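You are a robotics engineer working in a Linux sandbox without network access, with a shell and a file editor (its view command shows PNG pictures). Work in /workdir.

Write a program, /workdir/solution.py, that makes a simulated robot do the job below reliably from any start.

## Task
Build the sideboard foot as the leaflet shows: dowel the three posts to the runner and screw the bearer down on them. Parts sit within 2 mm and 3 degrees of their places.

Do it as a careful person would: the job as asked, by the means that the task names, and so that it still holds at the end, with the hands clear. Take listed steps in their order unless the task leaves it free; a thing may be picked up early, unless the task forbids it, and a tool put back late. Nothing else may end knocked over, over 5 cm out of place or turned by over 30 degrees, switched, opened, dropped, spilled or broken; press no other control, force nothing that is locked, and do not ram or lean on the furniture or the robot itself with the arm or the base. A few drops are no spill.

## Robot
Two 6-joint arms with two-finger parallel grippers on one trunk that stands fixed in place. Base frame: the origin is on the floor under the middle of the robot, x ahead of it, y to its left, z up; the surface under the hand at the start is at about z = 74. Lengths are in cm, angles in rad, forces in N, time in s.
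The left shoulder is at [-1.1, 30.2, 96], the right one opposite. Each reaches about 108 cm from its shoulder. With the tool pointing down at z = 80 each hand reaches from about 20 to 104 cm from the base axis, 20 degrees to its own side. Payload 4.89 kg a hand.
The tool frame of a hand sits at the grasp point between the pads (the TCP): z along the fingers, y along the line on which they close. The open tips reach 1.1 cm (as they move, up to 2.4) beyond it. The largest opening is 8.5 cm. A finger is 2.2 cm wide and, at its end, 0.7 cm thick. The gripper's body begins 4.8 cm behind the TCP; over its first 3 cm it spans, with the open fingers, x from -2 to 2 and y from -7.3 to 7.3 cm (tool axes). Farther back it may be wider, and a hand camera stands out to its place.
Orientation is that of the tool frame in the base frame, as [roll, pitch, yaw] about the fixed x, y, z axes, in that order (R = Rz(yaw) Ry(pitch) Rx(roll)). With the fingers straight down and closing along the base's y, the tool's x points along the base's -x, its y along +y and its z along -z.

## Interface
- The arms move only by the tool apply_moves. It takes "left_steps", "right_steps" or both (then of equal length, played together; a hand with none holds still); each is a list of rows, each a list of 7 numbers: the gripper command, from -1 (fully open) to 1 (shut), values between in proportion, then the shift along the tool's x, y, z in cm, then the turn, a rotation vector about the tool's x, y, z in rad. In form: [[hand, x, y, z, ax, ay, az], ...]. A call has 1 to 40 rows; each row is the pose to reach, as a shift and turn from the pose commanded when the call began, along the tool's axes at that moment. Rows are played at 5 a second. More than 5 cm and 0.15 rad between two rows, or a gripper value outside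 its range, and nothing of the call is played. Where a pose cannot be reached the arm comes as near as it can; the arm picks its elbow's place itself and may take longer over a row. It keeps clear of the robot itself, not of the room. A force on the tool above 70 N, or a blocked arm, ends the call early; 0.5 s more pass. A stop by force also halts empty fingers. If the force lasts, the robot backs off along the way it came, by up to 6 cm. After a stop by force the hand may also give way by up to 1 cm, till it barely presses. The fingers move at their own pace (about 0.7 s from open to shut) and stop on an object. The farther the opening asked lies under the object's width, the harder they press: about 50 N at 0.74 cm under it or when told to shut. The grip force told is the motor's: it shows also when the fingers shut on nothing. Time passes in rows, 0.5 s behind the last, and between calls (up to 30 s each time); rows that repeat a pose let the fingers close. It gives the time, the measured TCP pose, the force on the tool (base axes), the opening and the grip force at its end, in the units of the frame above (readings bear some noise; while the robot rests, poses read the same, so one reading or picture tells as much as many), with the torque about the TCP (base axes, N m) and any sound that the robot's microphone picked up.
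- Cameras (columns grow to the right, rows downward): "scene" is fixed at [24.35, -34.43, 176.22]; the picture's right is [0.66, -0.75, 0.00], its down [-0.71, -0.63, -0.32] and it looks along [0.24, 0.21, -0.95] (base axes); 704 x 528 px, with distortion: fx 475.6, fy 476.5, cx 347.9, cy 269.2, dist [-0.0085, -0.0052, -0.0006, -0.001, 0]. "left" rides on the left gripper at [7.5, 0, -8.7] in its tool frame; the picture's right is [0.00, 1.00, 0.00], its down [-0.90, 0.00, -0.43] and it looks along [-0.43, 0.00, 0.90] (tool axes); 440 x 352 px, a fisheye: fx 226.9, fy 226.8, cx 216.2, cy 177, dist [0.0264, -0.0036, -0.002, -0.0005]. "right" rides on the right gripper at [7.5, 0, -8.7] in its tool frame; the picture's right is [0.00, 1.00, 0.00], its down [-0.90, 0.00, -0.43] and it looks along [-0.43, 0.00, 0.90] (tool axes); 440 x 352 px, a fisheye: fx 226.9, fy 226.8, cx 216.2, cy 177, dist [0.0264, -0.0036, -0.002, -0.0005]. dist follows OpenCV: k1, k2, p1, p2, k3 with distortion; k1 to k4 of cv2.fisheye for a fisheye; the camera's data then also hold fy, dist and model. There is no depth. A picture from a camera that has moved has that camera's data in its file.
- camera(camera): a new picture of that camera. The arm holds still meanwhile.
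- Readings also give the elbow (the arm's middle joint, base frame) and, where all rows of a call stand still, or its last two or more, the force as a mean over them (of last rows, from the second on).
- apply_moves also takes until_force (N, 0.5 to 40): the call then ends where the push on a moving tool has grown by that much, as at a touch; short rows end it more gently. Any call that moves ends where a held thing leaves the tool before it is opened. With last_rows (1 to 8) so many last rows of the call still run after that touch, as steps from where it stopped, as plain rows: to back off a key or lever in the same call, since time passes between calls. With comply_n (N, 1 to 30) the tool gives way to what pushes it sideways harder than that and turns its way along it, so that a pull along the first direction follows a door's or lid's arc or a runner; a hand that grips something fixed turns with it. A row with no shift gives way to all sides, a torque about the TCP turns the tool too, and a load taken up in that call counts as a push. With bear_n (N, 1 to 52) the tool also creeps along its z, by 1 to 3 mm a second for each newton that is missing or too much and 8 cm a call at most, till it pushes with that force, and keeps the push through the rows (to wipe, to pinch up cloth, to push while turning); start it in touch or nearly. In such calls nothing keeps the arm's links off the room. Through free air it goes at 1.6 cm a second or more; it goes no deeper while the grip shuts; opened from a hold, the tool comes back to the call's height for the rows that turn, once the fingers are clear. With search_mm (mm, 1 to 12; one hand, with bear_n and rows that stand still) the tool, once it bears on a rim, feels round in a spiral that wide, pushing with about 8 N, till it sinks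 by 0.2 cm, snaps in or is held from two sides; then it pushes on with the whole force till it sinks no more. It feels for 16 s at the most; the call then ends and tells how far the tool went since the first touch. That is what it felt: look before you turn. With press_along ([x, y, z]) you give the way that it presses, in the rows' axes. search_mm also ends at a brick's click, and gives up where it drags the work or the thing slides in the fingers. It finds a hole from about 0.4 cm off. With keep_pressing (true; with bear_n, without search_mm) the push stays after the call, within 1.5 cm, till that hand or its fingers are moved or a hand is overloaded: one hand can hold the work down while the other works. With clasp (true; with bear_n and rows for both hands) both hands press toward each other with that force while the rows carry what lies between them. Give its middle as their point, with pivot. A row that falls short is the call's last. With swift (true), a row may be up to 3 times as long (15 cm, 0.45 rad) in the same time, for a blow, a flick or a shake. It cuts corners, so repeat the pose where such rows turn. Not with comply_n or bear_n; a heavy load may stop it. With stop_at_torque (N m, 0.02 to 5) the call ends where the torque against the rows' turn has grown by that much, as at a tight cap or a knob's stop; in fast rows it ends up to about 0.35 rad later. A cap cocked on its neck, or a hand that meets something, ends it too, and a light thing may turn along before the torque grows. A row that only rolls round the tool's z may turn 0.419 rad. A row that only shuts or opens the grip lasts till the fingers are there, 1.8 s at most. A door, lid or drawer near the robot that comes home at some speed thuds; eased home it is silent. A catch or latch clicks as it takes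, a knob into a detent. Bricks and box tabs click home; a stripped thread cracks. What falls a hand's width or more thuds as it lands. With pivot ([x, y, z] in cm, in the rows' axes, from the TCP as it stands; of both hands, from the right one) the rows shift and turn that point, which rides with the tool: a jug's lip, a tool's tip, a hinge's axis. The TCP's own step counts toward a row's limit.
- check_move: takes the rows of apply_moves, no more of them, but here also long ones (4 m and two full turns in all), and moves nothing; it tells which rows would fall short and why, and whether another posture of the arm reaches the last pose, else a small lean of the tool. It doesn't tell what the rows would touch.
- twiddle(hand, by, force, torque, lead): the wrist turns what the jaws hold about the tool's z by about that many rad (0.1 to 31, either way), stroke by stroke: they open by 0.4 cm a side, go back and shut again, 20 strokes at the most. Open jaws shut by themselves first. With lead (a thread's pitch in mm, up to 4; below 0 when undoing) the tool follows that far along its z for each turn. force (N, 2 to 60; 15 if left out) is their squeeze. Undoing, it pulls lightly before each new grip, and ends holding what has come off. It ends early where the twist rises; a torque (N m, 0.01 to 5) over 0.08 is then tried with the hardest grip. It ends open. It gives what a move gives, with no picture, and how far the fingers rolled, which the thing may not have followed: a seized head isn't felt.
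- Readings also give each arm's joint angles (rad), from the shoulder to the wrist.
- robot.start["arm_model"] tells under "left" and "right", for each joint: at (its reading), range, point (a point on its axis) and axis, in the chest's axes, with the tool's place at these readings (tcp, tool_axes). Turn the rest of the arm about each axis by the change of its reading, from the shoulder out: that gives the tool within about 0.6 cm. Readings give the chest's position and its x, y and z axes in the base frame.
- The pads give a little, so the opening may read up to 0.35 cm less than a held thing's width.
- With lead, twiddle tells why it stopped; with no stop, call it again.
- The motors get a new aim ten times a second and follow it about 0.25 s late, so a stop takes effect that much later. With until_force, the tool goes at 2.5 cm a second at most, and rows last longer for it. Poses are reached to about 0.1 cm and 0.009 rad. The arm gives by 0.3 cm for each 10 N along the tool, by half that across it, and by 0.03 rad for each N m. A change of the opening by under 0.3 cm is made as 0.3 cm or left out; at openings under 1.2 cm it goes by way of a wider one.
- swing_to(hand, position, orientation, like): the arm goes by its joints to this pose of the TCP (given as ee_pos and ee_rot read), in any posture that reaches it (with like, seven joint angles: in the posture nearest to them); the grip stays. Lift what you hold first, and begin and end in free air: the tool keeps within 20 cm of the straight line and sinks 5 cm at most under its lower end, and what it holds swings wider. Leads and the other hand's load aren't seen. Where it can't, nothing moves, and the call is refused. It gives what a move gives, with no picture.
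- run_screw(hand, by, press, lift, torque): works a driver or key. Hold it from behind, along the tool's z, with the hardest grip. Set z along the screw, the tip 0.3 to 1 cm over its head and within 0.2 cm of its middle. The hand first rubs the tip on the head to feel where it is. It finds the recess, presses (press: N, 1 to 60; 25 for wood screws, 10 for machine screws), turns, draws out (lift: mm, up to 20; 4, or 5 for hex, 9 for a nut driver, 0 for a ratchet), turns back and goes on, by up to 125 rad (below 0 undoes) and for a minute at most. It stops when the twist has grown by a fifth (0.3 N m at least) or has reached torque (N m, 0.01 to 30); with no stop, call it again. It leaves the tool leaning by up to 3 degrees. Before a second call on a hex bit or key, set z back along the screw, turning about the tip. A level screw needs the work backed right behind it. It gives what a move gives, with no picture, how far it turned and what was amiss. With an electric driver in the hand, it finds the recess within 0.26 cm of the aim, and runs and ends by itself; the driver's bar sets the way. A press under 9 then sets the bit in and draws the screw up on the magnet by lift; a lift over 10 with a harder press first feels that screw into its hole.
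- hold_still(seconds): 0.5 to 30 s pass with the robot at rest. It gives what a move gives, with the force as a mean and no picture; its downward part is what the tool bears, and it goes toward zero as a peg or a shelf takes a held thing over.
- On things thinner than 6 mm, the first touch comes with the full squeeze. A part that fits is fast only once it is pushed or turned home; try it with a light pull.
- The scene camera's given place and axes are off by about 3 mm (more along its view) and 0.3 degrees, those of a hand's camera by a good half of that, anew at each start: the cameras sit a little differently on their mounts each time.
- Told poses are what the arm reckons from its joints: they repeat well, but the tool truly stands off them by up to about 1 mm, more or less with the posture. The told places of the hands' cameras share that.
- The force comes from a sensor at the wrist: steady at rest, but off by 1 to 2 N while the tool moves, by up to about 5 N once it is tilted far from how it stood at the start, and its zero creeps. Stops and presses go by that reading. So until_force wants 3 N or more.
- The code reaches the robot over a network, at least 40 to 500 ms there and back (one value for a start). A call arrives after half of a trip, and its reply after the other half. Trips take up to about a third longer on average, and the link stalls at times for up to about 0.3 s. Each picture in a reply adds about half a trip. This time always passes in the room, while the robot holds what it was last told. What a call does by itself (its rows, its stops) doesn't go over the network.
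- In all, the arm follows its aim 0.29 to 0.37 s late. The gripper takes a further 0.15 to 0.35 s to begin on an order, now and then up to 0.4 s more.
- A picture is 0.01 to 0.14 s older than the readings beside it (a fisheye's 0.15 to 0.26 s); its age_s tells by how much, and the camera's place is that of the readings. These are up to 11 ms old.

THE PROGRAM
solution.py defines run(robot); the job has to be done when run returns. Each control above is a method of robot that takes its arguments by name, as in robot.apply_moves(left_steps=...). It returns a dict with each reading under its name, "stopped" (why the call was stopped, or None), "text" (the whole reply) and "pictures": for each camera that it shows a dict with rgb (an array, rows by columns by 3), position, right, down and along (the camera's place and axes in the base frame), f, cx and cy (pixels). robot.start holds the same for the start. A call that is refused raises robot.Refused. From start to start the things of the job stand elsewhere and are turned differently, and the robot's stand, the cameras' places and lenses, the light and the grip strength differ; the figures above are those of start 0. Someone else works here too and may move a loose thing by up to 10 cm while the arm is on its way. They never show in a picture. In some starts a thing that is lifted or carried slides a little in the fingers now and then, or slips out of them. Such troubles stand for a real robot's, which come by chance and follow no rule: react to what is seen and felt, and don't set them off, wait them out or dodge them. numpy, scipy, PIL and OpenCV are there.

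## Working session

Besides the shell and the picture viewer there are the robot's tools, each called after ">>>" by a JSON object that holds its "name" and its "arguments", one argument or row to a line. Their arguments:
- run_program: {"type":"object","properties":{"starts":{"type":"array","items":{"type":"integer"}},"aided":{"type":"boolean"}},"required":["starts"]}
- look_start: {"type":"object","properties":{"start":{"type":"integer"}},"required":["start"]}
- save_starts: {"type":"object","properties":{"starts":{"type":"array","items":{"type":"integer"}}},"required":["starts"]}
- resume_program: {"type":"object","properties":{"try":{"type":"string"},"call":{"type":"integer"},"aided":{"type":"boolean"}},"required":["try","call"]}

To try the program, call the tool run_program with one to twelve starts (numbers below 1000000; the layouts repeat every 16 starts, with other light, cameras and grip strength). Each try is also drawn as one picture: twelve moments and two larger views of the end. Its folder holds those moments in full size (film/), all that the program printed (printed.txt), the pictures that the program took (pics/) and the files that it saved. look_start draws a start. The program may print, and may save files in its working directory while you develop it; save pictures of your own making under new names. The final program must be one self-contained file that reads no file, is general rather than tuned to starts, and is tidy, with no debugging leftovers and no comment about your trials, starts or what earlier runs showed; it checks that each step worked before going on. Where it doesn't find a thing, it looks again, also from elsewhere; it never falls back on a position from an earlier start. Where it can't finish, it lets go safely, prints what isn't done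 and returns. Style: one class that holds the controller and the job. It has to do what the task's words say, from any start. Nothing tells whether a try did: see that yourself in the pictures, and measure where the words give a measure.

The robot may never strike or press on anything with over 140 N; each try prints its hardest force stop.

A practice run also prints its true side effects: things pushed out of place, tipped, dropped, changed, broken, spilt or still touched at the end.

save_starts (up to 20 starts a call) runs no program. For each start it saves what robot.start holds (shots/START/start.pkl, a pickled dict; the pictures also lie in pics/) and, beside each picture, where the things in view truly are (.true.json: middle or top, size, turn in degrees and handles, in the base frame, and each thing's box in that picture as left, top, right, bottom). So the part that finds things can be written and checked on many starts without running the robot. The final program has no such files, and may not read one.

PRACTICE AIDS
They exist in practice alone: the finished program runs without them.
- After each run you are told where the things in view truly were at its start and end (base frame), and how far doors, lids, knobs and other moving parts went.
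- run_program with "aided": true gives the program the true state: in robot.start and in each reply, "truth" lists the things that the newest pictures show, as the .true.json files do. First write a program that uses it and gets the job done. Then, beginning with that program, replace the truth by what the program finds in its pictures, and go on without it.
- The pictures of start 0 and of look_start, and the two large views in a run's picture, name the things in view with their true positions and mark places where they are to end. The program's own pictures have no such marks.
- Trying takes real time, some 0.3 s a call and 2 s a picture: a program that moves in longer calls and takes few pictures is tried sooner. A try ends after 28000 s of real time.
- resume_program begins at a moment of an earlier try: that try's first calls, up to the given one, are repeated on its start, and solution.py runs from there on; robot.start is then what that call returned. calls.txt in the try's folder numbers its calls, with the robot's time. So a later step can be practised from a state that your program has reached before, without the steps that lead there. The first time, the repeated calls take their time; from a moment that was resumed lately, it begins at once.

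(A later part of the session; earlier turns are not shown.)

View /workdir/runs/056_start193/film.png

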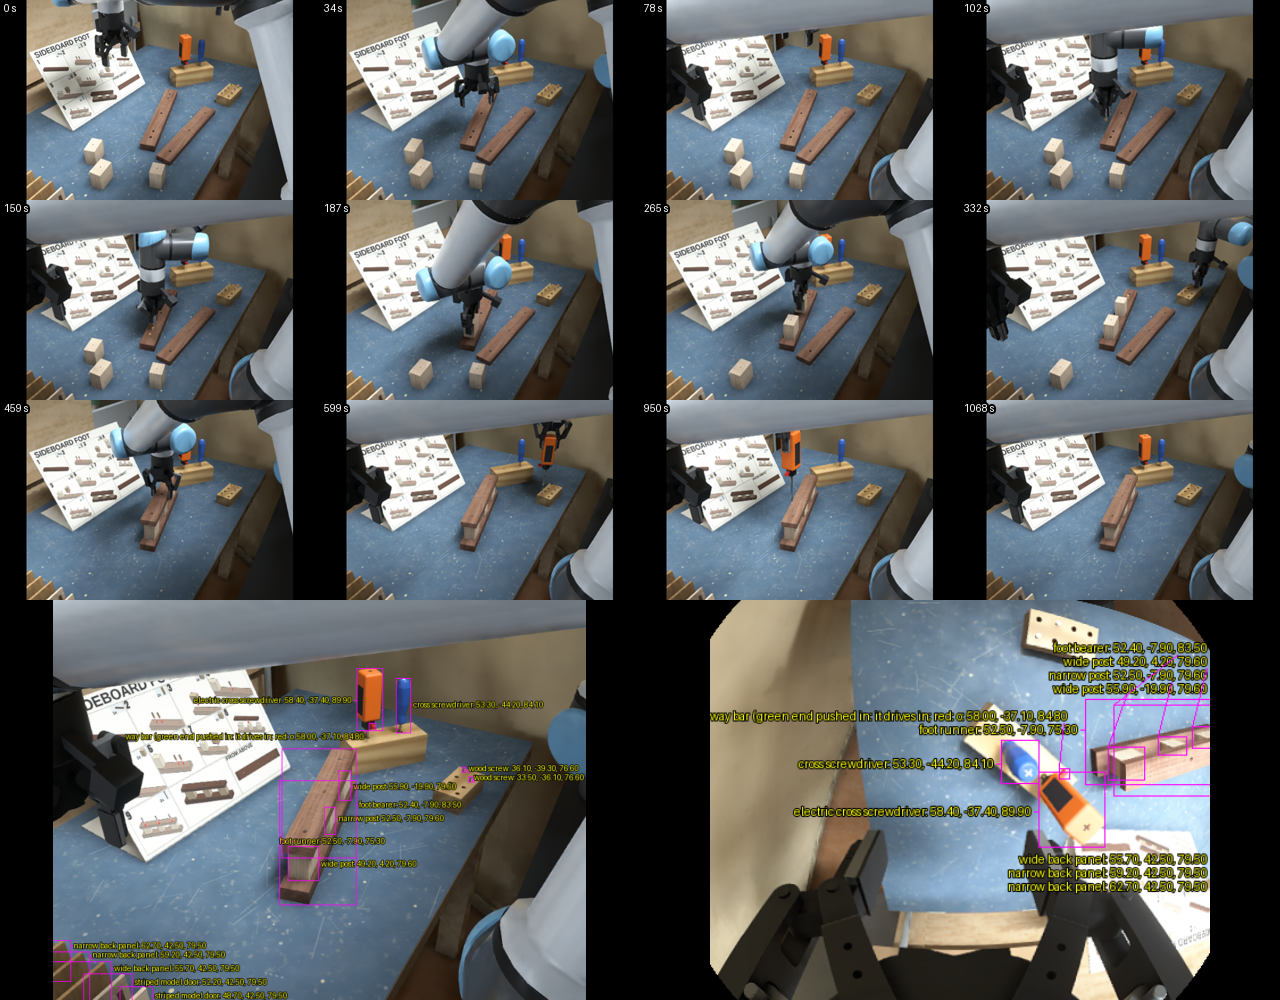

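```bash
cd /workdir && wc -l dev/b_job.py && sed -n 1,400p dev/b_job.py
```

```text
1133 dev/b_job.py


# ---------------------------------------------------------------------------------------- the job

HANDS = ('left', 'right')
OTHER = {'left': 'right', 'right': 'left'}
OPEN = 8.5
FLIP = np.diag([-1.0, 1.0, -1.0, 1.0])
QUARTERS = (0, np.pi / 2, np.pi, -np.pi / 2)
SURVEY = (((54, 2, 108), (40, -40, 106)), ((68, 20, 108), (64, -36, 108)), ((40, 26, 106), (40, -12, 106)))
PARKING = {'left': (48, 42, 106), 'right': (52, -52, 110)}
MEETING = pose((37, 6, 90)) @ FLIP @ pose(turn=(np.pi / 4, 0, 0))   # the left hand's pose for handing over
SLOTS = tuple(product((-4.5, -1.5, 1.5, 4.5), (-1.5, 1.5)))
STATIONS = (('left', WIDE, -12.5, (-14.1, -10.9)), ('middle', NARROW, 0.0, (0.0,)), ('right', WIDE, 12.5, (10.9, 14.1)))
RUNNER_TOP = BENCH + 2.6
DOWEL_TOP = RUNNER_TOP + 1.4
POST_TOP = RUNNER_TOP + 6.0
BEARER_TOP = POST_TOP + 1.8
SCREW_HEAD = BENCH + 4.75
SCREW_HANG = 4.1                         # how far a screw hangs down from the bit
DRIVER_TOP = BENCH + 22.45
BLOCK_TOP = BENCH + 7.0
BIT = pose((0, 0, -16.62))               # the tip of the bit in the driver's frame
PANEL, TILT_PER_CM = 6.36, 0.048         # the driver's dark panel: its length, and the tilt that seems to add 1 cm
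NUDGES = (0.0, 0.25, -0.25, 0.5, -0.5)   # offsets of the bit for one attempt after another
HOME = 0.24                              # how near to its height a pressed part has to come
SAG = 3.0                                # how far a load may slide down in the fingers
TIPPING = 0.96                           # the hand's lean as it grips a post to tip it
SIDE_PITCHES = np.radians([38, 44, 50])  # the hand's slopes for reaching under the bearer


class Trouble(Exception):
    """A step cannot be finished."""


class Astray(Exception):
    """The thing that is named has left the fingers, or cannot be seen or gripped where it should be."""


def pointing_down(point, yaw=0.0):
    """The tool pose with the fingers straight down; at yaw 0 the camera is on the robot's side."""
    return upright(*point, yaw) @ FLIP


def heading(tool):
    return np.arctan2(-tool[0, 1], tool[1, 1])


def raised(frame, height):
    return pose((0, 0, height)) @ frame


def at_height(frame, z):
    return raised(frame, z - frame[2, 3])


def between(start, goal, stride):
    """Poses along the straight way from start to goal, close enough for rows."""
    shift, turn = goal[:3, 3] - start[:3, 3], turn_of(inverse(start) @ goal)
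    count = int(max(1, np.ceil(np.linalg.norm(shift) / stride), np.ceil(np.linalg.norm(turn) / 0.13)))
    return [pose(share * shift) @ start @ pose(turn=share * turn) for share in np.arange(1, count + 1) / count]


def lattice(low, high):
    """Points spread over a box."""
    return np.array(list(product(*[np.linspace(a, b, int((b - a) / 2) + 2) for a, b in zip(low, high)])))


def hand_points(width):
    """Points all over the gripper, its camera and the wrist, in the tool frame."""
    fingers = np.vstack([lattice(*box) for box in finger_boxes(width)])
    return np.vstack([fingers, fingers * (1, -1, 1), lattice((4, -2, -12), (9.5, 2, -8)),
                      lattice((-4, -4, -26), (4, 4, -9))])


def gap(points, things):
    """The least distance from the points to the things."""
    outside = [np.abs(carry(inverse(thing.frame), points)) - np.divide(thing.part.size, 2) for thing in things]
    return min((np.linalg.norm(np.maximum(each, 0), axis=-1).min() for each in outside), default=np.inf)


def laid_down(part, frame, spot):
    """The pose square on the bench at a spot with the same face up; a post that lies points along the spot's x."""
    there = inverse(spot) @ frame
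    up = np.argmax(np.abs(there[2, :3]))
    ahead = 2 if up != 2 else np.argmax(np.abs(there[0, :2]))
    square = pose((0, 0, part.size[up] / 2))
    for row, axis in ((2, up), (0, ahead)):
        square[row, :3] = np.copysign(1, there[row, axis]) * np.eye(3)[axis]
    square[1, :3] = np.cross(square[2, :3], square[0, :3])
    return spot @ square


class FootBuilder:
    """The controller of both arms and the job that they do."""

    def __init__(self, robot):
        self.robot = robot
        self.reading = robot.start
        self.aim = {hand: self.tool(hand) for hand in HANDS}
        self.opening = dict.fromkeys(HANDS, OPEN)
        self.mount = {hand: np.eye(4) for hand in HANDS}
        self.held = dict.fromkeys(HANDS)
        self.things, self.posts, self.dowel_slots, self.screw_slots = [], [], [], []
        self.runner = self.bearer = self.block = self.stand = self.driver = None
        self.clearance = self.panel_offset = None
        self.screw_on_bit = False

    # ------------------------------------------------------------------------------------ moving

    def tool(self, hand):
        return pose(self.reading[f'{hand}_ee_pos'],
                    Rotation.from_euler('xyz', self.reading[f'{hand}_ee_rot']).as_rotvec())

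    def height(self, hand):
        return self.reading[f'{hand}_ee_pos'][2]

    def width(self, hand):
        return self.reading[f'{hand}_width']

    def push(self, hand):
        return self.reading[f'{hand}_ft_force'][2]

    def rows(self, hand, way):
        grip = 1 - 2 * self.opening[hand] / OPEN
        steps = [inverse(self.aim[hand]) @ goal for goal in way]
        return [[grip, *step[:3, 3].tolist(), *turn_of(step).tolist()] for step in steps]

    def play(self, ways, **options):
        """Leads the hands through their lists of poses; True if they were stopped or fell short."""
        length, stopped = max(map(len, ways.values())), False
        for first in range(0, length, 22):
            stretch = {hand: [way[min(k, len(way) - 1)] for k in range(first, min(first + 22, length))]
                       for hand, way in ways.items()}
            self.reading = self.robot.apply_moves(**{f'{hand}_steps': self.rows(hand, way)
                                                     for hand, way in stretch.items()}, **options)
            for hand, way in stretch.items():
                went = np.linalg.norm(way[-1][:3, 3] - self.aim[hand][:3, 3]) > 1
                off = np.abs(way[-1][:3, 3] - self.tool(hand)[:3, 3]).max()
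                askew = np.linalg.norm(turn_of(inverse(way[-1]) @ self.tool(hand)))
                stopped = stopped or bool(self.reading['stopped']) or \
                    ('out of reach' in self.reading['text'] and (off > 0.3 or askew > 0.02))
                lagging = went and off > 0.13 and self.push(hand) < 5
                self.aim[hand] = self.tool(hand) if stopped or lagging else way[-1]
            self.check_loads()
            if stopped:
                break
        return stopped

    def check_loads(self):
        for hand, load in self.held.items():
            if load and self.width(hand) < load.width - 0.4:
                self.held[hand], load.frame = None, self.tool(hand) @ load.in_hand
                self.jaws(hand, OPEN)
                print(f'The {load.part.name} has slipped out of the fingers.')
                raise Astray(load)

    def way(self, hand, goals, stride=4.0, rest=0):
        poses = [self.aim[hand]]
        for goal in goals:
            poses += between(poses[-1], goal, stride)
        return poses[1:] + poses[-1:] * rest

    def move(self, hand, *goals, stride=4.0, rest=0, **options):
        return self.play({hand: self.way(hand, goals, stride, rest)}, **options)

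    def lift(self, hand, height, stride=2.0, rest=0):
        self.move(hand, raised(self.aim[hand], height), stride=stride, rest=rest)

    def rise(self, hand, z):
        """Goes straight up to this height, also out of a hard push."""
        for _ in range(3):
            if not self.move(hand, at_height(self.aim[hand], z), stride=2):
                break

    def lower(self, hand, z, force, stride=0.25):
        """Goes straight down to this height, or until the push has grown by this force; True at a touch."""
        return self.move(hand, at_height(self.aim[hand], z), stride=stride, until_force=force)

    def jaws(self, hand, opening):
        self.opening[hand] = opening
        self.play({hand: [self.aim[hand]] * 3})
        return self.width(hand)

    def settle(self, hand, goal, reach=0.0):
        """Brings the point at this reach along the tool to its goal as closely as the arm can."""
        point = (0, 0, reach)
        for _ in range(4):
            shift = carry(goal, point) - carry(self.tool(hand), point)
            turn = turn_of(goal @ inverse(self.tool(hand)))
            if np.abs(shift[:2]).max() < 0.055 and np.abs(turn).max() < 0.009:
                break
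            turned = pose(turn=turn * (np.abs(turn) > 0.005)) @ self.aim[hand]
            turned[:3, 3] += carry(self.aim[hand], point) - carry(turned, point) + shift * (0.8, 0.8, 0)
            self.move(hand, turned, rest=1)

    def standing(self, *without):
        return [thing for thing in self.things if thing not in without and thing not in self.held.values()]

    def room(self, hand, tools, *without):
        """How near the hand and its load, which may sag, come to the things on the bench at these poses."""
        points = hand_points(self.opening[hand])
        load = self.held[hand]
        if load:
            size = np.array(load.part.size)
            body = carry(load.in_hand, lattice(-size / 2, size / 2))
            if load is self.driver:
                body = np.vstack([body, carry(load.in_hand, lattice((0, 0, -21), (0, 0, 0)))])
            points = np.vstack([points, body, body + (0, 0, SAG / 2), body + (0, 0, SAG)])
        return gap(np.vstack([carry(tool, points) for tool in tools]), self.standing(*without))

    def travel(self, hand, goal, rest=2):
        """Goes up, across at the lowest clear height, and down to the goal; True if it gets there."""
        start = self.aim[hand]
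        middle = pointing_down((start[:3, 3] + goal[:3, 3]) / 2, (heading(start) + heading(goal)) / 2)
        for z in np.arange(max(start[2, 3], goal[2, 3]), 130, 1.5):
            first, second, third = (at_height(each, z) for each in (start, middle, goal))
            if self.room(hand, between(first, second, 2) + between(second, third, 2)) > 1.5:
                break
        stops = [first] * bool(z > start[2, 3] + 0.1) + [second, third] + [goal] * bool(z > goal[2, 3] + 0.1)
        self.move(hand, *stops, rest=rest)
        return np.linalg.norm(self.tool(hand)[:3, 3] - goal[:3, 3]) < 1

    def park(self, hand):
        """Takes a hand out of the other one's way; with the driver it waits over the stand."""
        place = (*self.stand.frame[:2, 3], 114) if self.held[hand] else PARKING[hand]
        if np.linalg.norm(self.aim[hand][:3, 3] - place) > 1:
            self.travel(hand, pointing_down(place), rest=0)

    def reaches(self, hand, *goals):
        return 'fall short' not in self.robot.check_move(**{f'{hand}_steps': self.rows(hand, goals)})['text']

    def hand_for(self, point, hand):
        """Makes way for this hand to reach down to a point, or for the other one if it is too near the shoulder."""
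        self.park(OTHER[hand])
        if self.reaches(hand, pointing_down([*point[:2], 106]), pointing_down(point - (0.3, 0, 0.3))):
            return hand
        self.park(hand)
        return OTHER[hand]

    def grasp(self, hand, frame, turns, *without):
        """The tool pose at a frame, turned against it by one of these angles so that the hand has room."""
        yaws = sorted((wrap(yaw_of(frame) + turn) for turn in turns), key=abs)
        tools = [pointing_down(frame[:3, 3], yaw) for yaw in yaws if abs(yaw) < 2.2]
        return max(tools, key=lambda tool: min(2.0, self.room(hand, [tool, raised(tool, 7)], *without)))

    def close_on(self, hand, grasp, width):
        """Goes down to a grasp and shuts the fingers; backs off again unless they hold something this wide."""
        opening = self.opening[hand]
        if self.travel(hand, raised(grasp, 5.5), rest=1) and not self.lower(hand, grasp[2, 3], 8, 0.5):
            self.settle(hand, grasp, 1.0)
            if -0.35 < self.jaws(hand, 0) - width < 0.3:
                return True
            self.jaws(hand, opening)
        self.move(hand, raised(grasp, 7), stride=2)
        return False

    def hold(self, hand, thing, in_hand):
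        thing.in_hand, thing.width, self.held[hand] = in_hand, self.width(hand), thing

    def let_go(self, hand, opening):
        thing, self.held[hand] = self.held[hand], None
        self.jaws(hand, opening)
        return thing

    def press(self, hand, top, forces):
        """Presses what is under the shut fingers down to this height; tells how far over it they have stopped."""
        self.jaws(hand, 0)
        for force in forces:
            self.lower(hand, top + 2.0, 6, 0.3)
            for _ in range(6):
                if self.push(hand) > force - 4 or self.height(hand) < top + 1.9:
                    break
                self.lift(hand, -0.036 * (force - self.push(hand)), stride=0.4, rest=1)
            proud = self.height(hand) - 2.33 - top
            self.rise(hand, self.height(hand) + 3.7)
            if abs(proud) < 0.7 * HOME:
                break
        return proud

    # ------------------------------------------------------------------------------------ looking

    def look(self, hand):
        view = make_view(self.robot.camera(camera=hand)['pictures'][hand], self.width(hand), self.mount[hand])
        view.hand = hand
        return view

    def view_from(self, hand, goal):
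        while self.room(hand, [goal]) < 1.5:
            goal = raised(goal, 1.5)
        self.travel(hand, goal)
        return self.look(hand)

    def loads(self, *without):
        return [Thing(load.part, self.tool(hand) @ load.in_hand)
                for hand, load in self.held.items() if load and load not in without]

    def fit_thing(self, thing, views, **options):
        """Fits a known thing in views that other things may partly cover."""
        return fit(views, thing, others=self.standing(thing, *thing.riders) + self.loads(thing), **options)

    def search(self, views, parts, count, area):
        """The things of these kinds that the views show, best first."""
        found = []
        for part in parts:
            for start in candidates(views, part, BENCH + part.size[2], count, area):
                seen = fit(views, Thing(part, start), reaches=(5, 4, 2.5, 2))
                if seen.quality > 0.5 and len(seen.marks) >= 0.75 * len(part.marks) * (part.layer == 'solid'):
                    found.append(seen)
        return sorted(found, key=lambda seen: -seen.quality)

    def stands_free(self, part, frame, *without):
        inside = carry(frame, lattice(*np.outer((-0.4, 0.4), part.size)))
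        return gap(inside, self.standing(*without)) > 0

    def adopt(self, found):
        """Takes the first of the found things that stands clear of the known ones, if there is one."""
        for seen in found:
            if self.stands_free(seen.part, seen.frame):
                self.things.append(Thing(seen.part, seen.frame))
                return self.things[-1]
        return None

    def watch(self, thing, hand, viewpoint, good=0.7):
        """Measures a thing from a viewpoint that depends on its place, and follows it if it has been moved."""
        for _ in range(4):
            view = self.view_from(hand, viewpoint())
            seen = best(self.fit_thing(thing, [view], reaches=reaches) for reaches in (COARSE, FINE))
            if seen.quality < good:
                self.find_again(thing, hand)
                continue
            shift = np.linalg.norm(seen.frame[:2, 3] - thing.frame[:2, 3])
            thing.put(seen.frame)
            if shift < 0.7:
                return view
        raise Astray(thing)

    def look_around(self, hand, x, y):
        views = []
        for ahead, aside in ((4, -11), (14, 0), (4, 11), (-4, 0)):
            z = 118 if self.held[hand] is self.driver else 102
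            views.append(self.view_from(hand, pointing_down((np.clip(x + ahead, 34, 68), y + aside, z))))
            views[-1].usable = mask_for(views[-1], self.loads())
        return views

    def find_again(self, thing, hand):
        """Searches round the place where a thing was."""
        x, y = thing.frame[:2, 3]
        views = self.look_around(hand, x, y)
        reach = 16 + thing.part.size[0] / 2
        before, fits = thing.frame, []
        for start in candidates(views, thing.part, thing.top(), 6, (x - reach, x + reach, y - reach, y + reach)):
            thing.put(upright(*start[:3, 3], yaw_of(before) + wrap(yaw_of(start) - yaw_of(before), np.pi)))
            seen = self.fit_thing(thing, views, reaches=(6, 4, 2.5, 2))
            near = np.linalg.norm(seen.frame[:2, 3] - (x, y)) < 16
            if near and self.stands_free(thing.part, seen.frame, thing, *thing.riders):
                fits.append(seen)
        thing.put(best(fits).frame if fits else before)

    def hole_in(self, thing, x, view):
        """The middle of a hole in the top of a thing, and whether the view shows it open."""
        place = np.array([x, 0, thing.part.size[2] / 2 - COUNTERSINK * (thing is self.bearer)])
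        pixel, darkness = find_mark(view, view.usable, thing.frame, place, thing.part.mark_radius, 0.6)
        expected = carry(thing.frame, place)
        if darkness and darkness > 0.33 * thing.part.mark_radius:
            return cast(view, pixel, expected[2]), True
        return expected, False

    def measure_load(self, hand, slides=(0, 0.7, 1.4, 2.1, 2.8, 3.5, 4.2, 4.9, -0.7)):
        """Corrects the held part's pose for its sliding and tilting between the pads; False if it is not made out."""
        load, view, fits = self.held[hand], self.look(hand), []
        slack = (((0.1, 0.01, 0.5), (0, 0.05, 0)) @ np.abs(load.in_hand[:3, :3]).round()).ravel()
        for slide in slides:
            start = self.tool(hand) @ pose((0, 0, slide)) @ load.in_hand
            fits.append(fit([view], Thing(load.part, start), slack, reaches=(4, 4, 2.5, 2, 2)))
            if fits[-1].quality > 0.85:
                break
        if best(fits).quality < 0.4:
            return False
        load.in_hand = inverse(self.tool(hand)) @ best(fits).frame
        return True

    # ------------------------------------------------------------------------------------ finding

    def survey(self):
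        """Looks over the bench, from new places and more widely each time, till all parts and tools are found."""
        def zone(right, left):
            return (*AREA[:2], max(AREA[2], right - widen), min(AREA[3], left + widen))

        self.play({hand: self.way(hand, [at_height(self.aim[hand], 108)]) for hand in HANDS})
        for shift, widen in (((0, 0, 0), 0), ((5, -6, -2), 0), ((-4, 6, 2), 10), ((4, 4, 4), 100)):
            views = []
            for places in SURVEY:
                self.play({hand: self.way(hand, [pointing_down(np.add(place, shift))], rest=2)
                           for hand, place in zip(HANDS, places)})
                views += [self.look(hand) for hand in HANDS]
            boards = self.search(views, [RUNNER, BEARER], 4, zone(-40, 20))
            self.runner = self.runner or self.adopt(seen for seen in boards if seen.part is RUNNER)
            self.bearer = self.bearer or self.adopt(seen for seen in boards if seen.part is BEARER and self.runner)
            blocks = (fit_block(views, spot) for spot in driver_spots(views, 3))
```

```bash
cd /workdir && sed -n 400,790p dev/b_job.py
```

```text
            blocks = (fit_block(views, spot) for spot in driver_spots(views, 3))
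            self.block = self.block or self.adopt(seen for seen in blocks if seen.quality > 0.45)
            stands = self.search(views, [STAND], 5, zone(-66, 0))
            self.stand = self.stand or self.adopt(seen for seen in stands if seen.quality > 0.6)
            posts = self.search(views, [WIDE, NARROW], 6, zone(-5, 40))
            self.posts += filter(None, [self.adopt(posts) for _ in range(3 - len(self.posts))])
            if self.runner and self.bearer and self.block and self.stand and len(self.posts) == 3:
                self.driver = Thing(DRIVER, self.driver_seat())
                self.block.riders = [self.driver, Thing(HAND_DRIVER, self.block.spot(DRIVER_SEAT, 0, 87.3))]
                self.things += self.block.riders
                self.clearance = clutter_map(views, self.things)
                return views
        raise Trouble('not all parts and tools are found')

    def driver_seat(self):
        return self.block.spot(-DRIVER_SEAT, 0, DRIVER_TOP - DRIVER.size[2] / 2)

    def over_runner(self, x, z, turn=0.0):
        return pointing_down(self.runner.spot(x, 0, z)[:3, 3], yaw_of(self.runner.frame) + np.pi / 2 + turn)

    def overlook(self, thing):
        """The tool pose from which the camera sees all of a long thing from straight above."""
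        return self.grasp('left', thing.spot(0, 0, max(thing.top(), BENCH + 8) + 9), QUARTERS[1::2]) @ pose((-5, 0, 0))

    def calibrate_camera(self, hand):
        for _ in range(3):
            views = [self.watch(self.runner, hand, lambda: self.over_runner(0, 86), 0.5)]
            views += [self.view_from(hand, self.over_runner(-7, z, turn))
                      for z, turn in ((86, 1.1), (86, -1.1), (108, -1.1), (108, 1.1))]
            error, frame, misfits = calibrate(views, self.runner.frame)
            if len(misfits) >= 14 and misfits.std() < 0.4:
                self.mount[hand] = error
                return self.runner.put(frame)
        raise Trouble(f'the {hand} camera cannot be calibrated')

    def sort_posts(self, overview):
        """Tells the narrow post from the wide ones."""
        for view in overview:
            view.frame = view.told @ self.mount[view.hand]
        for post in self.posts:
            views = [self.view_from('left', pointing_down([*post.frame[:2, 3], 88]))]
            views += [view for view in overview if np.linalg.norm(view.frame[:2, 3] - post.frame[:2, 3]) < 30]
            seen = best(fit(views, Thing(part, post.frame @ pose(turn=(0, 0, turn))), reaches=(8, 6, 4, 2.5, 2))
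                        for part in (WIDE, NARROW) for turn in (0, np.pi / 2))
            post.part, post.frame = seen.part, seen.frame
        if [post.part is NARROW for post in self.posts].count(True) != 1:
            raise Trouble('the posts cannot be told apart')

    def sort_slots(self):
        """Tells the stand's dowels from its screws by their colour."""
        def viewpoint(ahead=-2, aside=2.5):
            return self.grasp('right', self.stand.spot(0, 0, 87), QUARTERS[1::2]) @ pose((ahead, aside, 0))

        views = [self.watch(self.stand, 'right', viewpoint, 0.55), self.view_from('right', viewpoint(-2, -2.5)),
                 self.view_from('right', viewpoint(-5, 0))]
        self.stand.put(self.fit_thing(self.stand, views).frame)
        order = sorted(SLOTS, key=partial(slot_yellowness, views, self.stand.frame))
        self.screw_slots, self.dowel_slots = sorted(order[:3]), sorted(order[3:])

    def find_parts(self):
        overview = self.survey()
        self.park('right')
        self.calibrate_camera('left')
        self.sort_posts(overview)
        self.park('left')
        self.calibrate_camera('right')
        self.sort_slots()

    # ------------------------------------------------------------------------------------ dowels

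    def take_dowel(self):
        """Draws a dowel out of the stand; tells with which hand."""
        slot = self.dowel_slots[0]

        def grasp():
            return self.grasp(hand, self.stand.spot(*slot, 80.6), QUARTERS, self.stand)

        for _ in range(4):
            hand = self.hand_for(self.stand.spot(*slot, 80.6)[:3, 3], 'right')
            self.opening[hand] = 2.4
            self.watch(self.stand, hand, lambda: raised(grasp(), 6) @ pose((-2, 0, 0)), 0.55)
            if self.close_on(hand, grasp(), DOWEL.size[0]):
                place = upright(*self.stand.spot(*self.dowel_slots.pop(0), 77.8)[:3, 3], heading(self.tool(hand)))
                in_hand = inverse(self.tool(hand)) @ place
                in_hand[1, 3] = 0
                self.hold(hand, Thing(DOWEL, place), in_hand)
                self.lift(hand, 2, stride=0.5)
                self.lift(hand, 2)
                return hand
        raise Trouble('no dowel comes out of the stand')

    def insert_dowel(self, hand, x):
        def goal():
            tool = self.grasp(hand, self.runner.spot(x, 0, RUNNER_TOP + 4.6), np.arange(0, 6, np.pi / 6), self.runner)
            return tool @ pose((-self.held[hand].in_hand[0, 3], 0, 0))

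        for _ in range(3):
            self.watch(self.runner, hand, lambda: at_height(goal(), 85) @ pose((-2, 0, 0)))
            self.travel(hand, goal(), rest=1)
            self.settle(hand, goal(), 4.3)
            self.lower(hand, RUNNER_TOP + 2.8, 15, 0.15)
            if self.height(hand) < RUNNER_TOP + 3.9:
                self.let_go(hand, 2.4)
                self.runner.holes.remove(x)
                return self.rise(hand, 82.5)
        raise Trouble('the dowel does not go into its hole')

    def set_dowel(self, x):
        hand = self.take_dowel()
        self.insert_dowel(hand, x)
        if abs(self.press(hand, DOWEL_TOP, (48, 60))) > HOME:
            raise Trouble('the dowel does not go home')

    # ------------------------------------------------------------------------------------ posts

    def take_post(self, post):
        """Lifts a post by its ends; tells with which hand."""
        def grasp():
            return self.grasp(hand, raised(post.frame, 0.7), QUARTERS[1::2], post)

        for _ in range(4):
            hand = self.hand_for(raised(post.frame, 0.7)[:3, 3], 'left')
            self.opening[hand] = post.part.size[0] + 2.0
            self.watch(post, hand, lambda: raised(grasp(), 8))
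            if self.close_on(hand, grasp(), post.part.size[0]):
                self.hold(hand, post, inverse(grasp()) @ post.frame)
                self.lift(hand, 3, stride=1.5, rest=2)
                return hand
        raise Astray(post)

    def insert_post(self, hand, post, x):
        def goal():
            seats = [self.runner.spot(x, 0, DOWEL_TOP + 3.3) @ pose(turn=(0, 0, turn)) for turn in (0, np.pi)]
            return min((seat @ inverse(post.in_hand) for seat in seats), key=lambda tool: abs(heading(tool)))

        for _ in range(3):
            self.watch(self.runner, hand, lambda: self.over_runner(x, 87) @ pose((-4, 0, 0)))
            if not self.measure_load(hand):
                break
            self.move(hand, raised(goal(), 1), goal(), stride=2, rest=1)
            self.settle(hand, goal(), 4.0)
            self.lower(hand, goal()[2, 3] - 1.9, 22, 0.15)
            if not self.measure_load(hand):
                break
            seat = self.runner.spot(x, 0, POST_TOP - 3)
            off = (self.tool(hand) @ post.in_hand - seat)[:3, 3]
            if np.abs(off[:2]).max() < 0.7 and -0.5 < off[2] < 1.1:
                self.let_go(hand, post.part.size[0] + 2.0).frame = seat
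                over = pointing_down([*seat[:2, 3], 87], heading(self.aim[hand]))
                return self.move(hand, at_height(self.aim[hand], 87), over, stride=2, rest=1)
            self.lift(hand, 3, rest=2)
        self.put_back(hand)
        raise Astray(post)

    def set_post(self, part, x):
        post = min((post for post in self.posts if post.part is part and post not in self.runner.riders),
                   key=lambda post: np.linalg.norm(post.frame[:2, 3] - self.runner.spot(x, 0, 0)[:2, 3]))
        hand = self.take_post(post)
        self.insert_post(hand, post, x)
        proud = self.press(hand, POST_TOP, (64 if part is WIDE else 48, 66))
        if proud < -HOME:
            raise Astray(post)
        if proud > HOME:
            raise Trouble(f'the {part.name} does not go home')
        self.runner.riders.append(post)

    # ------------------------------------------------------------------------------------ a fallen post

    def fit_tumbled(self, thing, views, starts):
        thing.holes, fits = [], []
        for thing.frame in starts:
            fits.append(self.fit_thing(thing, views, slack=TUMBLED, reaches=(7, 5, 3, 2.5, 2)))
        thing.holes, thing.frame = list(thing.part.marks), best(fits).frame
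        return best(fits).quality

    def inspect_post(self, post):
        """Measures how a post lies and, if an end is up, which; False if it is not where it was thought."""
        self.park('right')
        over = [*post.frame[:2, 3], post.top() + 8]
        views = [self.view_from('left', pointing_down(over, yaw)) for yaw in (1.3, 0, -1.3)]
        swaps = [pose(turn=turn) for turn in (*np.eye(3) * np.pi / 2, *np.outer((0, 1, -1), (1.2092,) * 3))]
        quality = self.fit_tumbled(post, views, [post.frame @ swap for swap in swaps])
        if post.frame[2, 2] < 0:
            post.frame = post.frame @ FLIP
        if post.frame[2, 2] > 0.9 and foot_darkness(views, post) > 0.3:
            post.frame = post.frame @ FLIP
        return quality > 0.7

    def find_fallen(self, thing):
        poses = stretched_poses if thing is self.bearer else tumbled_poses
        inspect = self.inspect_bearer if thing is self.bearer else self.inspect_post
        self.park('right')
        x, y = thing.frame[:2, 3]
        for ahead, aside in ((0, 0), (0, 14), (8, -6), (-8, 6), (0, -16)):
            views = self.look_around('left', x + ahead, y + aside)
            for starts in poses(views, thing.part, (x + ahead, y + aside), self.standing(thing), self.clearance):
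                if self.fit_tumbled(thing, views, starts) > 0.5 and self.stands_free(thing.part, thing.frame, thing) \
                        and inspect(thing):
                    return
        raise Trouble(f'the fallen {thing.part.name} is not found')

    def clear_spot(self, post):
        """The place and direction on the bench with the most room for tipping a post."""
        def tools(spot):
            return [raised(spot, 2.5) @ FLIP @ pose(turn=(0, lean, 0)) for lean in (TIPPING, 0, TIPPING - np.pi / 2)]

        def room(spot):
            points = np.vstack([carry(tool, body) for tool in tools(spot)])
            beyond = np.maximum(points[:, :2], (spot[0, 3], -np.inf))
            least = min(3.0, gap(points, self.standing(post)), self.clearance(beyond).min())
            return least - 0.02 * np.linalg.norm(spot[:2, 3] - post.frame[:2, 3]) - 0.2 * abs(yaw_of(spot))

        body = np.vstack([hand_points(7.5), lattice((-6, -6, -30), (6, 6, -20))[::3]])
        shoulder = self.robot.start['arm_model']['left']['point'][0][:2]
        places = [place for place in product(range(28, 72, 2), range(-14, 34, 2))
                  if min(self.clearance(place), gap([(*place, BENCH + 1)], self.standing(post))) > 5
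                  and np.linalg.norm(np.subtract(place, shoulder)) > 34]
        spots = [upright(*place, BENCH, yaw) for place, yaw in product(places, np.linspace(-2, 2, 9))]
        for spot in sorted(spots, key=room, reverse=True)[:150]:
            if self.reaches('left', raised(tools(spot)[1], 15), *tools(spot)):
                return spot
        raise Trouble(f'there is no room to stand the {post.part.name} up')

    def fetching_grasp(self, hand, post, goal):
        """The grasp from above, on any two faces of a post, that leaves the hand most room."""
        options = []
        for axis, side, back in product(range(3), (1, -1), (0.9, 2.0)):
            across = side * post.frame[:3, axis]
            level = pointing_down(post.frame[:3, 3], np.arctan2(-across[0], across[1]))
            grasp = level @ pose(turn=(-np.arcsin(across[2]), 0, 0)) @ pose((0, 0, -back))
            twist = max(abs(heading(grasp)), abs(heading(goal @ inverse(post.frame) @ grasp)))
            if abs(across[2]) < 0.6:
                self.opening[hand] = post.part.size[axis] + 1.8
                room = min(0.8, self.room(hand, [raised(grasp, z) for z in (0, 2, 4, 6)], post))
                options.append((room - 0.2 * back - 0.5 * abs(across[2]) - 0.03 * twist - (twist > 2.4), grasp))
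        return max(options, key=lambda option: option[0])[1]

    def shift_post(self, hand, post, grasp, goal):
        in_hand = inverse(grasp) @ post.frame
        width = np.abs(in_hand[1, :3]) @ post.part.size
        self.opening[hand] = width + 1.8
        if self.close_on(hand, grasp, width):
            self.hold(hand, post, in_hand)
            self.lift(hand, 4.5)
            self.travel(hand, raised(goal @ inverse(in_hand), 4.5), rest=1)
            self.lower(hand, self.height(hand) - 5, 5, 0.3)
            self.let_go(hand, width + 1.8).frame = goal
            self.lift(hand, 8)

    def tip_post(self, post, spot):
        """Gives a post that rests at a spot a quarter turn about the spot's y."""
        axes = (inverse(spot) @ post.frame)[:2, :3]
        ahead, aside = axes[:, np.argmax(np.abs(axes[0]))]
        level = pointing_down(post.frame[:3, 3], yaw_of(spot) + np.arctan(aside / ahead))
        tipped = pose(turn=-np.pi / 2 * level[:3, 1]) @ post.frame
        grasp = level @ pose(turn=(0, TIPPING, 0)) @ pose((0, 0, -1.2))
        self.shift_post('left', post, grasp, laid_down(post.part, tipped, spot))

    def stand_up(self, post):
        """Finds a fallen post and tips it, a quarter turn at a time, till it stands on its foot."""
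        self.find_fallen(post)
        spot = None
        for _ in range(7):
            flat = post.corners()[:, 2].min() < BENCH + 0.4 and np.abs(post.frame[2, :3]).max() > 0.995
            grasp = self.grasp('left', raised(post.frame, 0.7), QUARTERS[1::2], post)
            if flat and post.frame[2, 2] > 0.9 and (spot is not None or self.room('left', [grasp], post) > 0.8):
                post.frame = post.spot(0, 0, BENCH + 3)
                return
            spot = self.clear_spot(post) if spot is None else spot
            there = inverse(spot) @ post.frame
            if abs(there[2, 2]) < 0.9 and there[0, 2] < 0:
                post.frame, there = post.frame @ FLIP, there @ FLIP
            if flat and np.linalg.norm(there[:2, 3]) < 2 and max(there[0, 2], -there[2, 2]) > 0.95:
                self.tip_post(post, spot)
            else:
                hand = self.hand_for(raised(post.frame, 0.9)[:3, 3], 'left')
                ready = laid_down(post.part, post.frame, spot)
                self.shift_post(hand, post, self.fetching_grasp(hand, post, ready), ready)
            if not self.inspect_post(post):
                self.find_fallen(post)
        raise Trouble(f'the fallen {post.part.name} cannot be stood up')

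    # ------------------------------------------------------------------------------------ bearer

    def take_bearer(self):
        bearer = self.bearer
        self.opening['left'] = 7.5
        for _ in range(4):
            self.watch(bearer, 'left', partial(self.overlook, bearer), 0.6)
            yaws = [wrap(yaw_of(bearer.frame) + turn) for turn in (0, np.pi)]
            grasp = pointing_down(carry(bearer.frame, (0, 0, 1.4)), max(yaw for yaw in yaws if yaw < 2.4))
            if self.close_on('left', grasp, BEARER.size[1]):
                if 0.0 in self.fit_thing(bearer, [self.look('left')], reaches=FINE).marks:
                    self.hold('left', bearer, inverse(grasp) @ bearer.frame)
                    return self.lift('left', 1.5)
                self.jaws('left', 7.5)
        raise Astray(bearer)

    def beside_runner(self):
        """A free place for the bearer on the robot's side of the runner."""
        side = np.sign(inverse(self.runner.frame)[1, 3])
        body = lattice(*np.outer((-0.5, 0.5), BEARER.size))
        spots = [self.runner.spot(x, 11 * side, BENCH + 0.9) for x in (0, -3, -6, -9)]
        return max(spots, key=lambda spot: min(2.5, gap(carry(spot, body), self.standing(self.bearer))))

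    def lay_bearer(self):
        """Carries the bearer low from the bench's edge to the runner, and only there up onto the posts."""
        bearer = self.bearer

        def holding_at(place):
            return max((place @ pose(turn=(0, 0, turn)) @ inverse(bearer.in_hand) for turn in (0, np.pi)), key=heading)

        def goal():
            return holding_at(self.runner.spot(0, 0, BEARER_TOP - 0.9))

        if bearer.frame[0, 3] < self.beside_runner()[0, 3] - 1:
            self.travel('left', raised(holding_at(self.beside_runner()), 1.5), rest=0)
        for _ in range(3):
            self.move('left', at_height(self.aim['left'], goal()[2, 3] + 2.5), raised(goal(), 2.5))
            touched = self.lower('left', goal()[2, 3] + 0.8, 5, 0.4)
            if not touched:
                self.settle('left', raised(goal(), 0.8))
            if touched or self.lower('left', goal()[2, 3] - 0.6, 5, 0.12):
                self.let_go('left', 7.5).frame = self.runner.spot(0, 0, BEARER_TOP - 0.9)
                return self.lift('left', 5)
            self.watch(self.runner, 'left', lambda: goal() @ pose((0, 8, -5)), 0.6)
        raise Trouble('the bearer does not come to rest on the posts')

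    def watch_bearer(self):
        self.watch(self.bearer, 'left', partial(self.overlook, self.bearer), 0.6)

    def bearer_error(self):
        """How far the bearer's holes lie off their places over the runner."""
        holes = np.outer(BEARER.marks, (1, 0, 0))
        return np.abs(carry(inverse(self.runner.frame) @ self.bearer.frame, holes) - holes)[:, :2].max()

    def true_bearer(self):
        for allowed in (0.11, 0.13, 0.15, 0.17):
            self.take_bearer()
            self.lay_bearer()
            self.watch_bearer()
            if self.bearer_error() < allowed:
                return
        raise Trouble('the bearer does not lie true on the posts')

    def set_bearer(self):
        self.park('right')
        self.watch(self.runner, 'left', partial(self.overlook, self.runner))
        self.true_bearer()
        self.runner.riders.append(self.bearer)

    def check_bearer(self):
        """Lays the loose bearer anew if a screw that missed its hole has shifted it."""
        self.park('right')
        self.runner.riders.remove(self.bearer)
        self.watch_bearer()
        views = [self.view_from('left', self.side_view(turn)) for turn in (0.5, -0.5)]
        self.runner.put(self.fit_thing(self.runner, views, reaches=FINE).frame)
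        if self.bearer_error() > 0.17:
            self.true_bearer()
        self.runner.riders.append(self.bearer)
        self.park('left')

    # ------------------------------------------------------------------------------------ a fallen bearer

    def inspect_bearer(self, bearer):
        """Measures how the bearer lies and, if a broad face is up, which; False if it is not where it was thought."""
        self.park('right')
        over = self.overlook(bearer)
        views = [self.view_from('left', over @ pose(shift)) for shift in ((5, -9, 0), (-7, 0, 0), (5, 9, 0))]
        if self.fit_tumbled(bearer, views, [bearer.frame @ pose(turn=(roll, 0, 0)) for roll in (0, 0.3, -0.3)]) < 0.6:
            return False
        if abs(bearer.frame[2, 2]) > 0.7:
            bearer.frame = bearer.frame @ (FLIP if bearer.frame[2, 2] < 0 else np.eye(4))
            close = self.grasp('left', bearer.spot(0, 0, bearer.top() + 4), QUARTERS)
            view = self.view_from('left', close @ pose((-3, 0, 0)))
            bearer.frame = self.fit_thing(bearer, [view], slack=(0.3, 0.3, 0, 0, 0, 0), reaches=FINE).frame
            if sink_contrast(view, bearer) < 0.13:
                bearer.frame = bearer.frame @ FLIP
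        return True

    def bearer_grips(self, offsets):
        """Tool poses in the bearer's frame: across its width and across its thickness, at offsets along it."""
        backs = (1.4, 2.2, 1.4, 2.2)
        return [pose(turn=(0, end, 0)) @ pose(turn=(quarter * np.pi / 2, 0, 0)) @ pose((offset, 0, -backs[quarter]))
                for end, quarter, offset in product((0, np.pi), range(4), offsets)]

    def open_for(self, hand, part, grip):
        """Opens the hand for a grip on a part; tells the part's width there."""
        width = np.abs(grip[:3, 1]) @ part.size
        self.opening[hand] = width + 1.8
```

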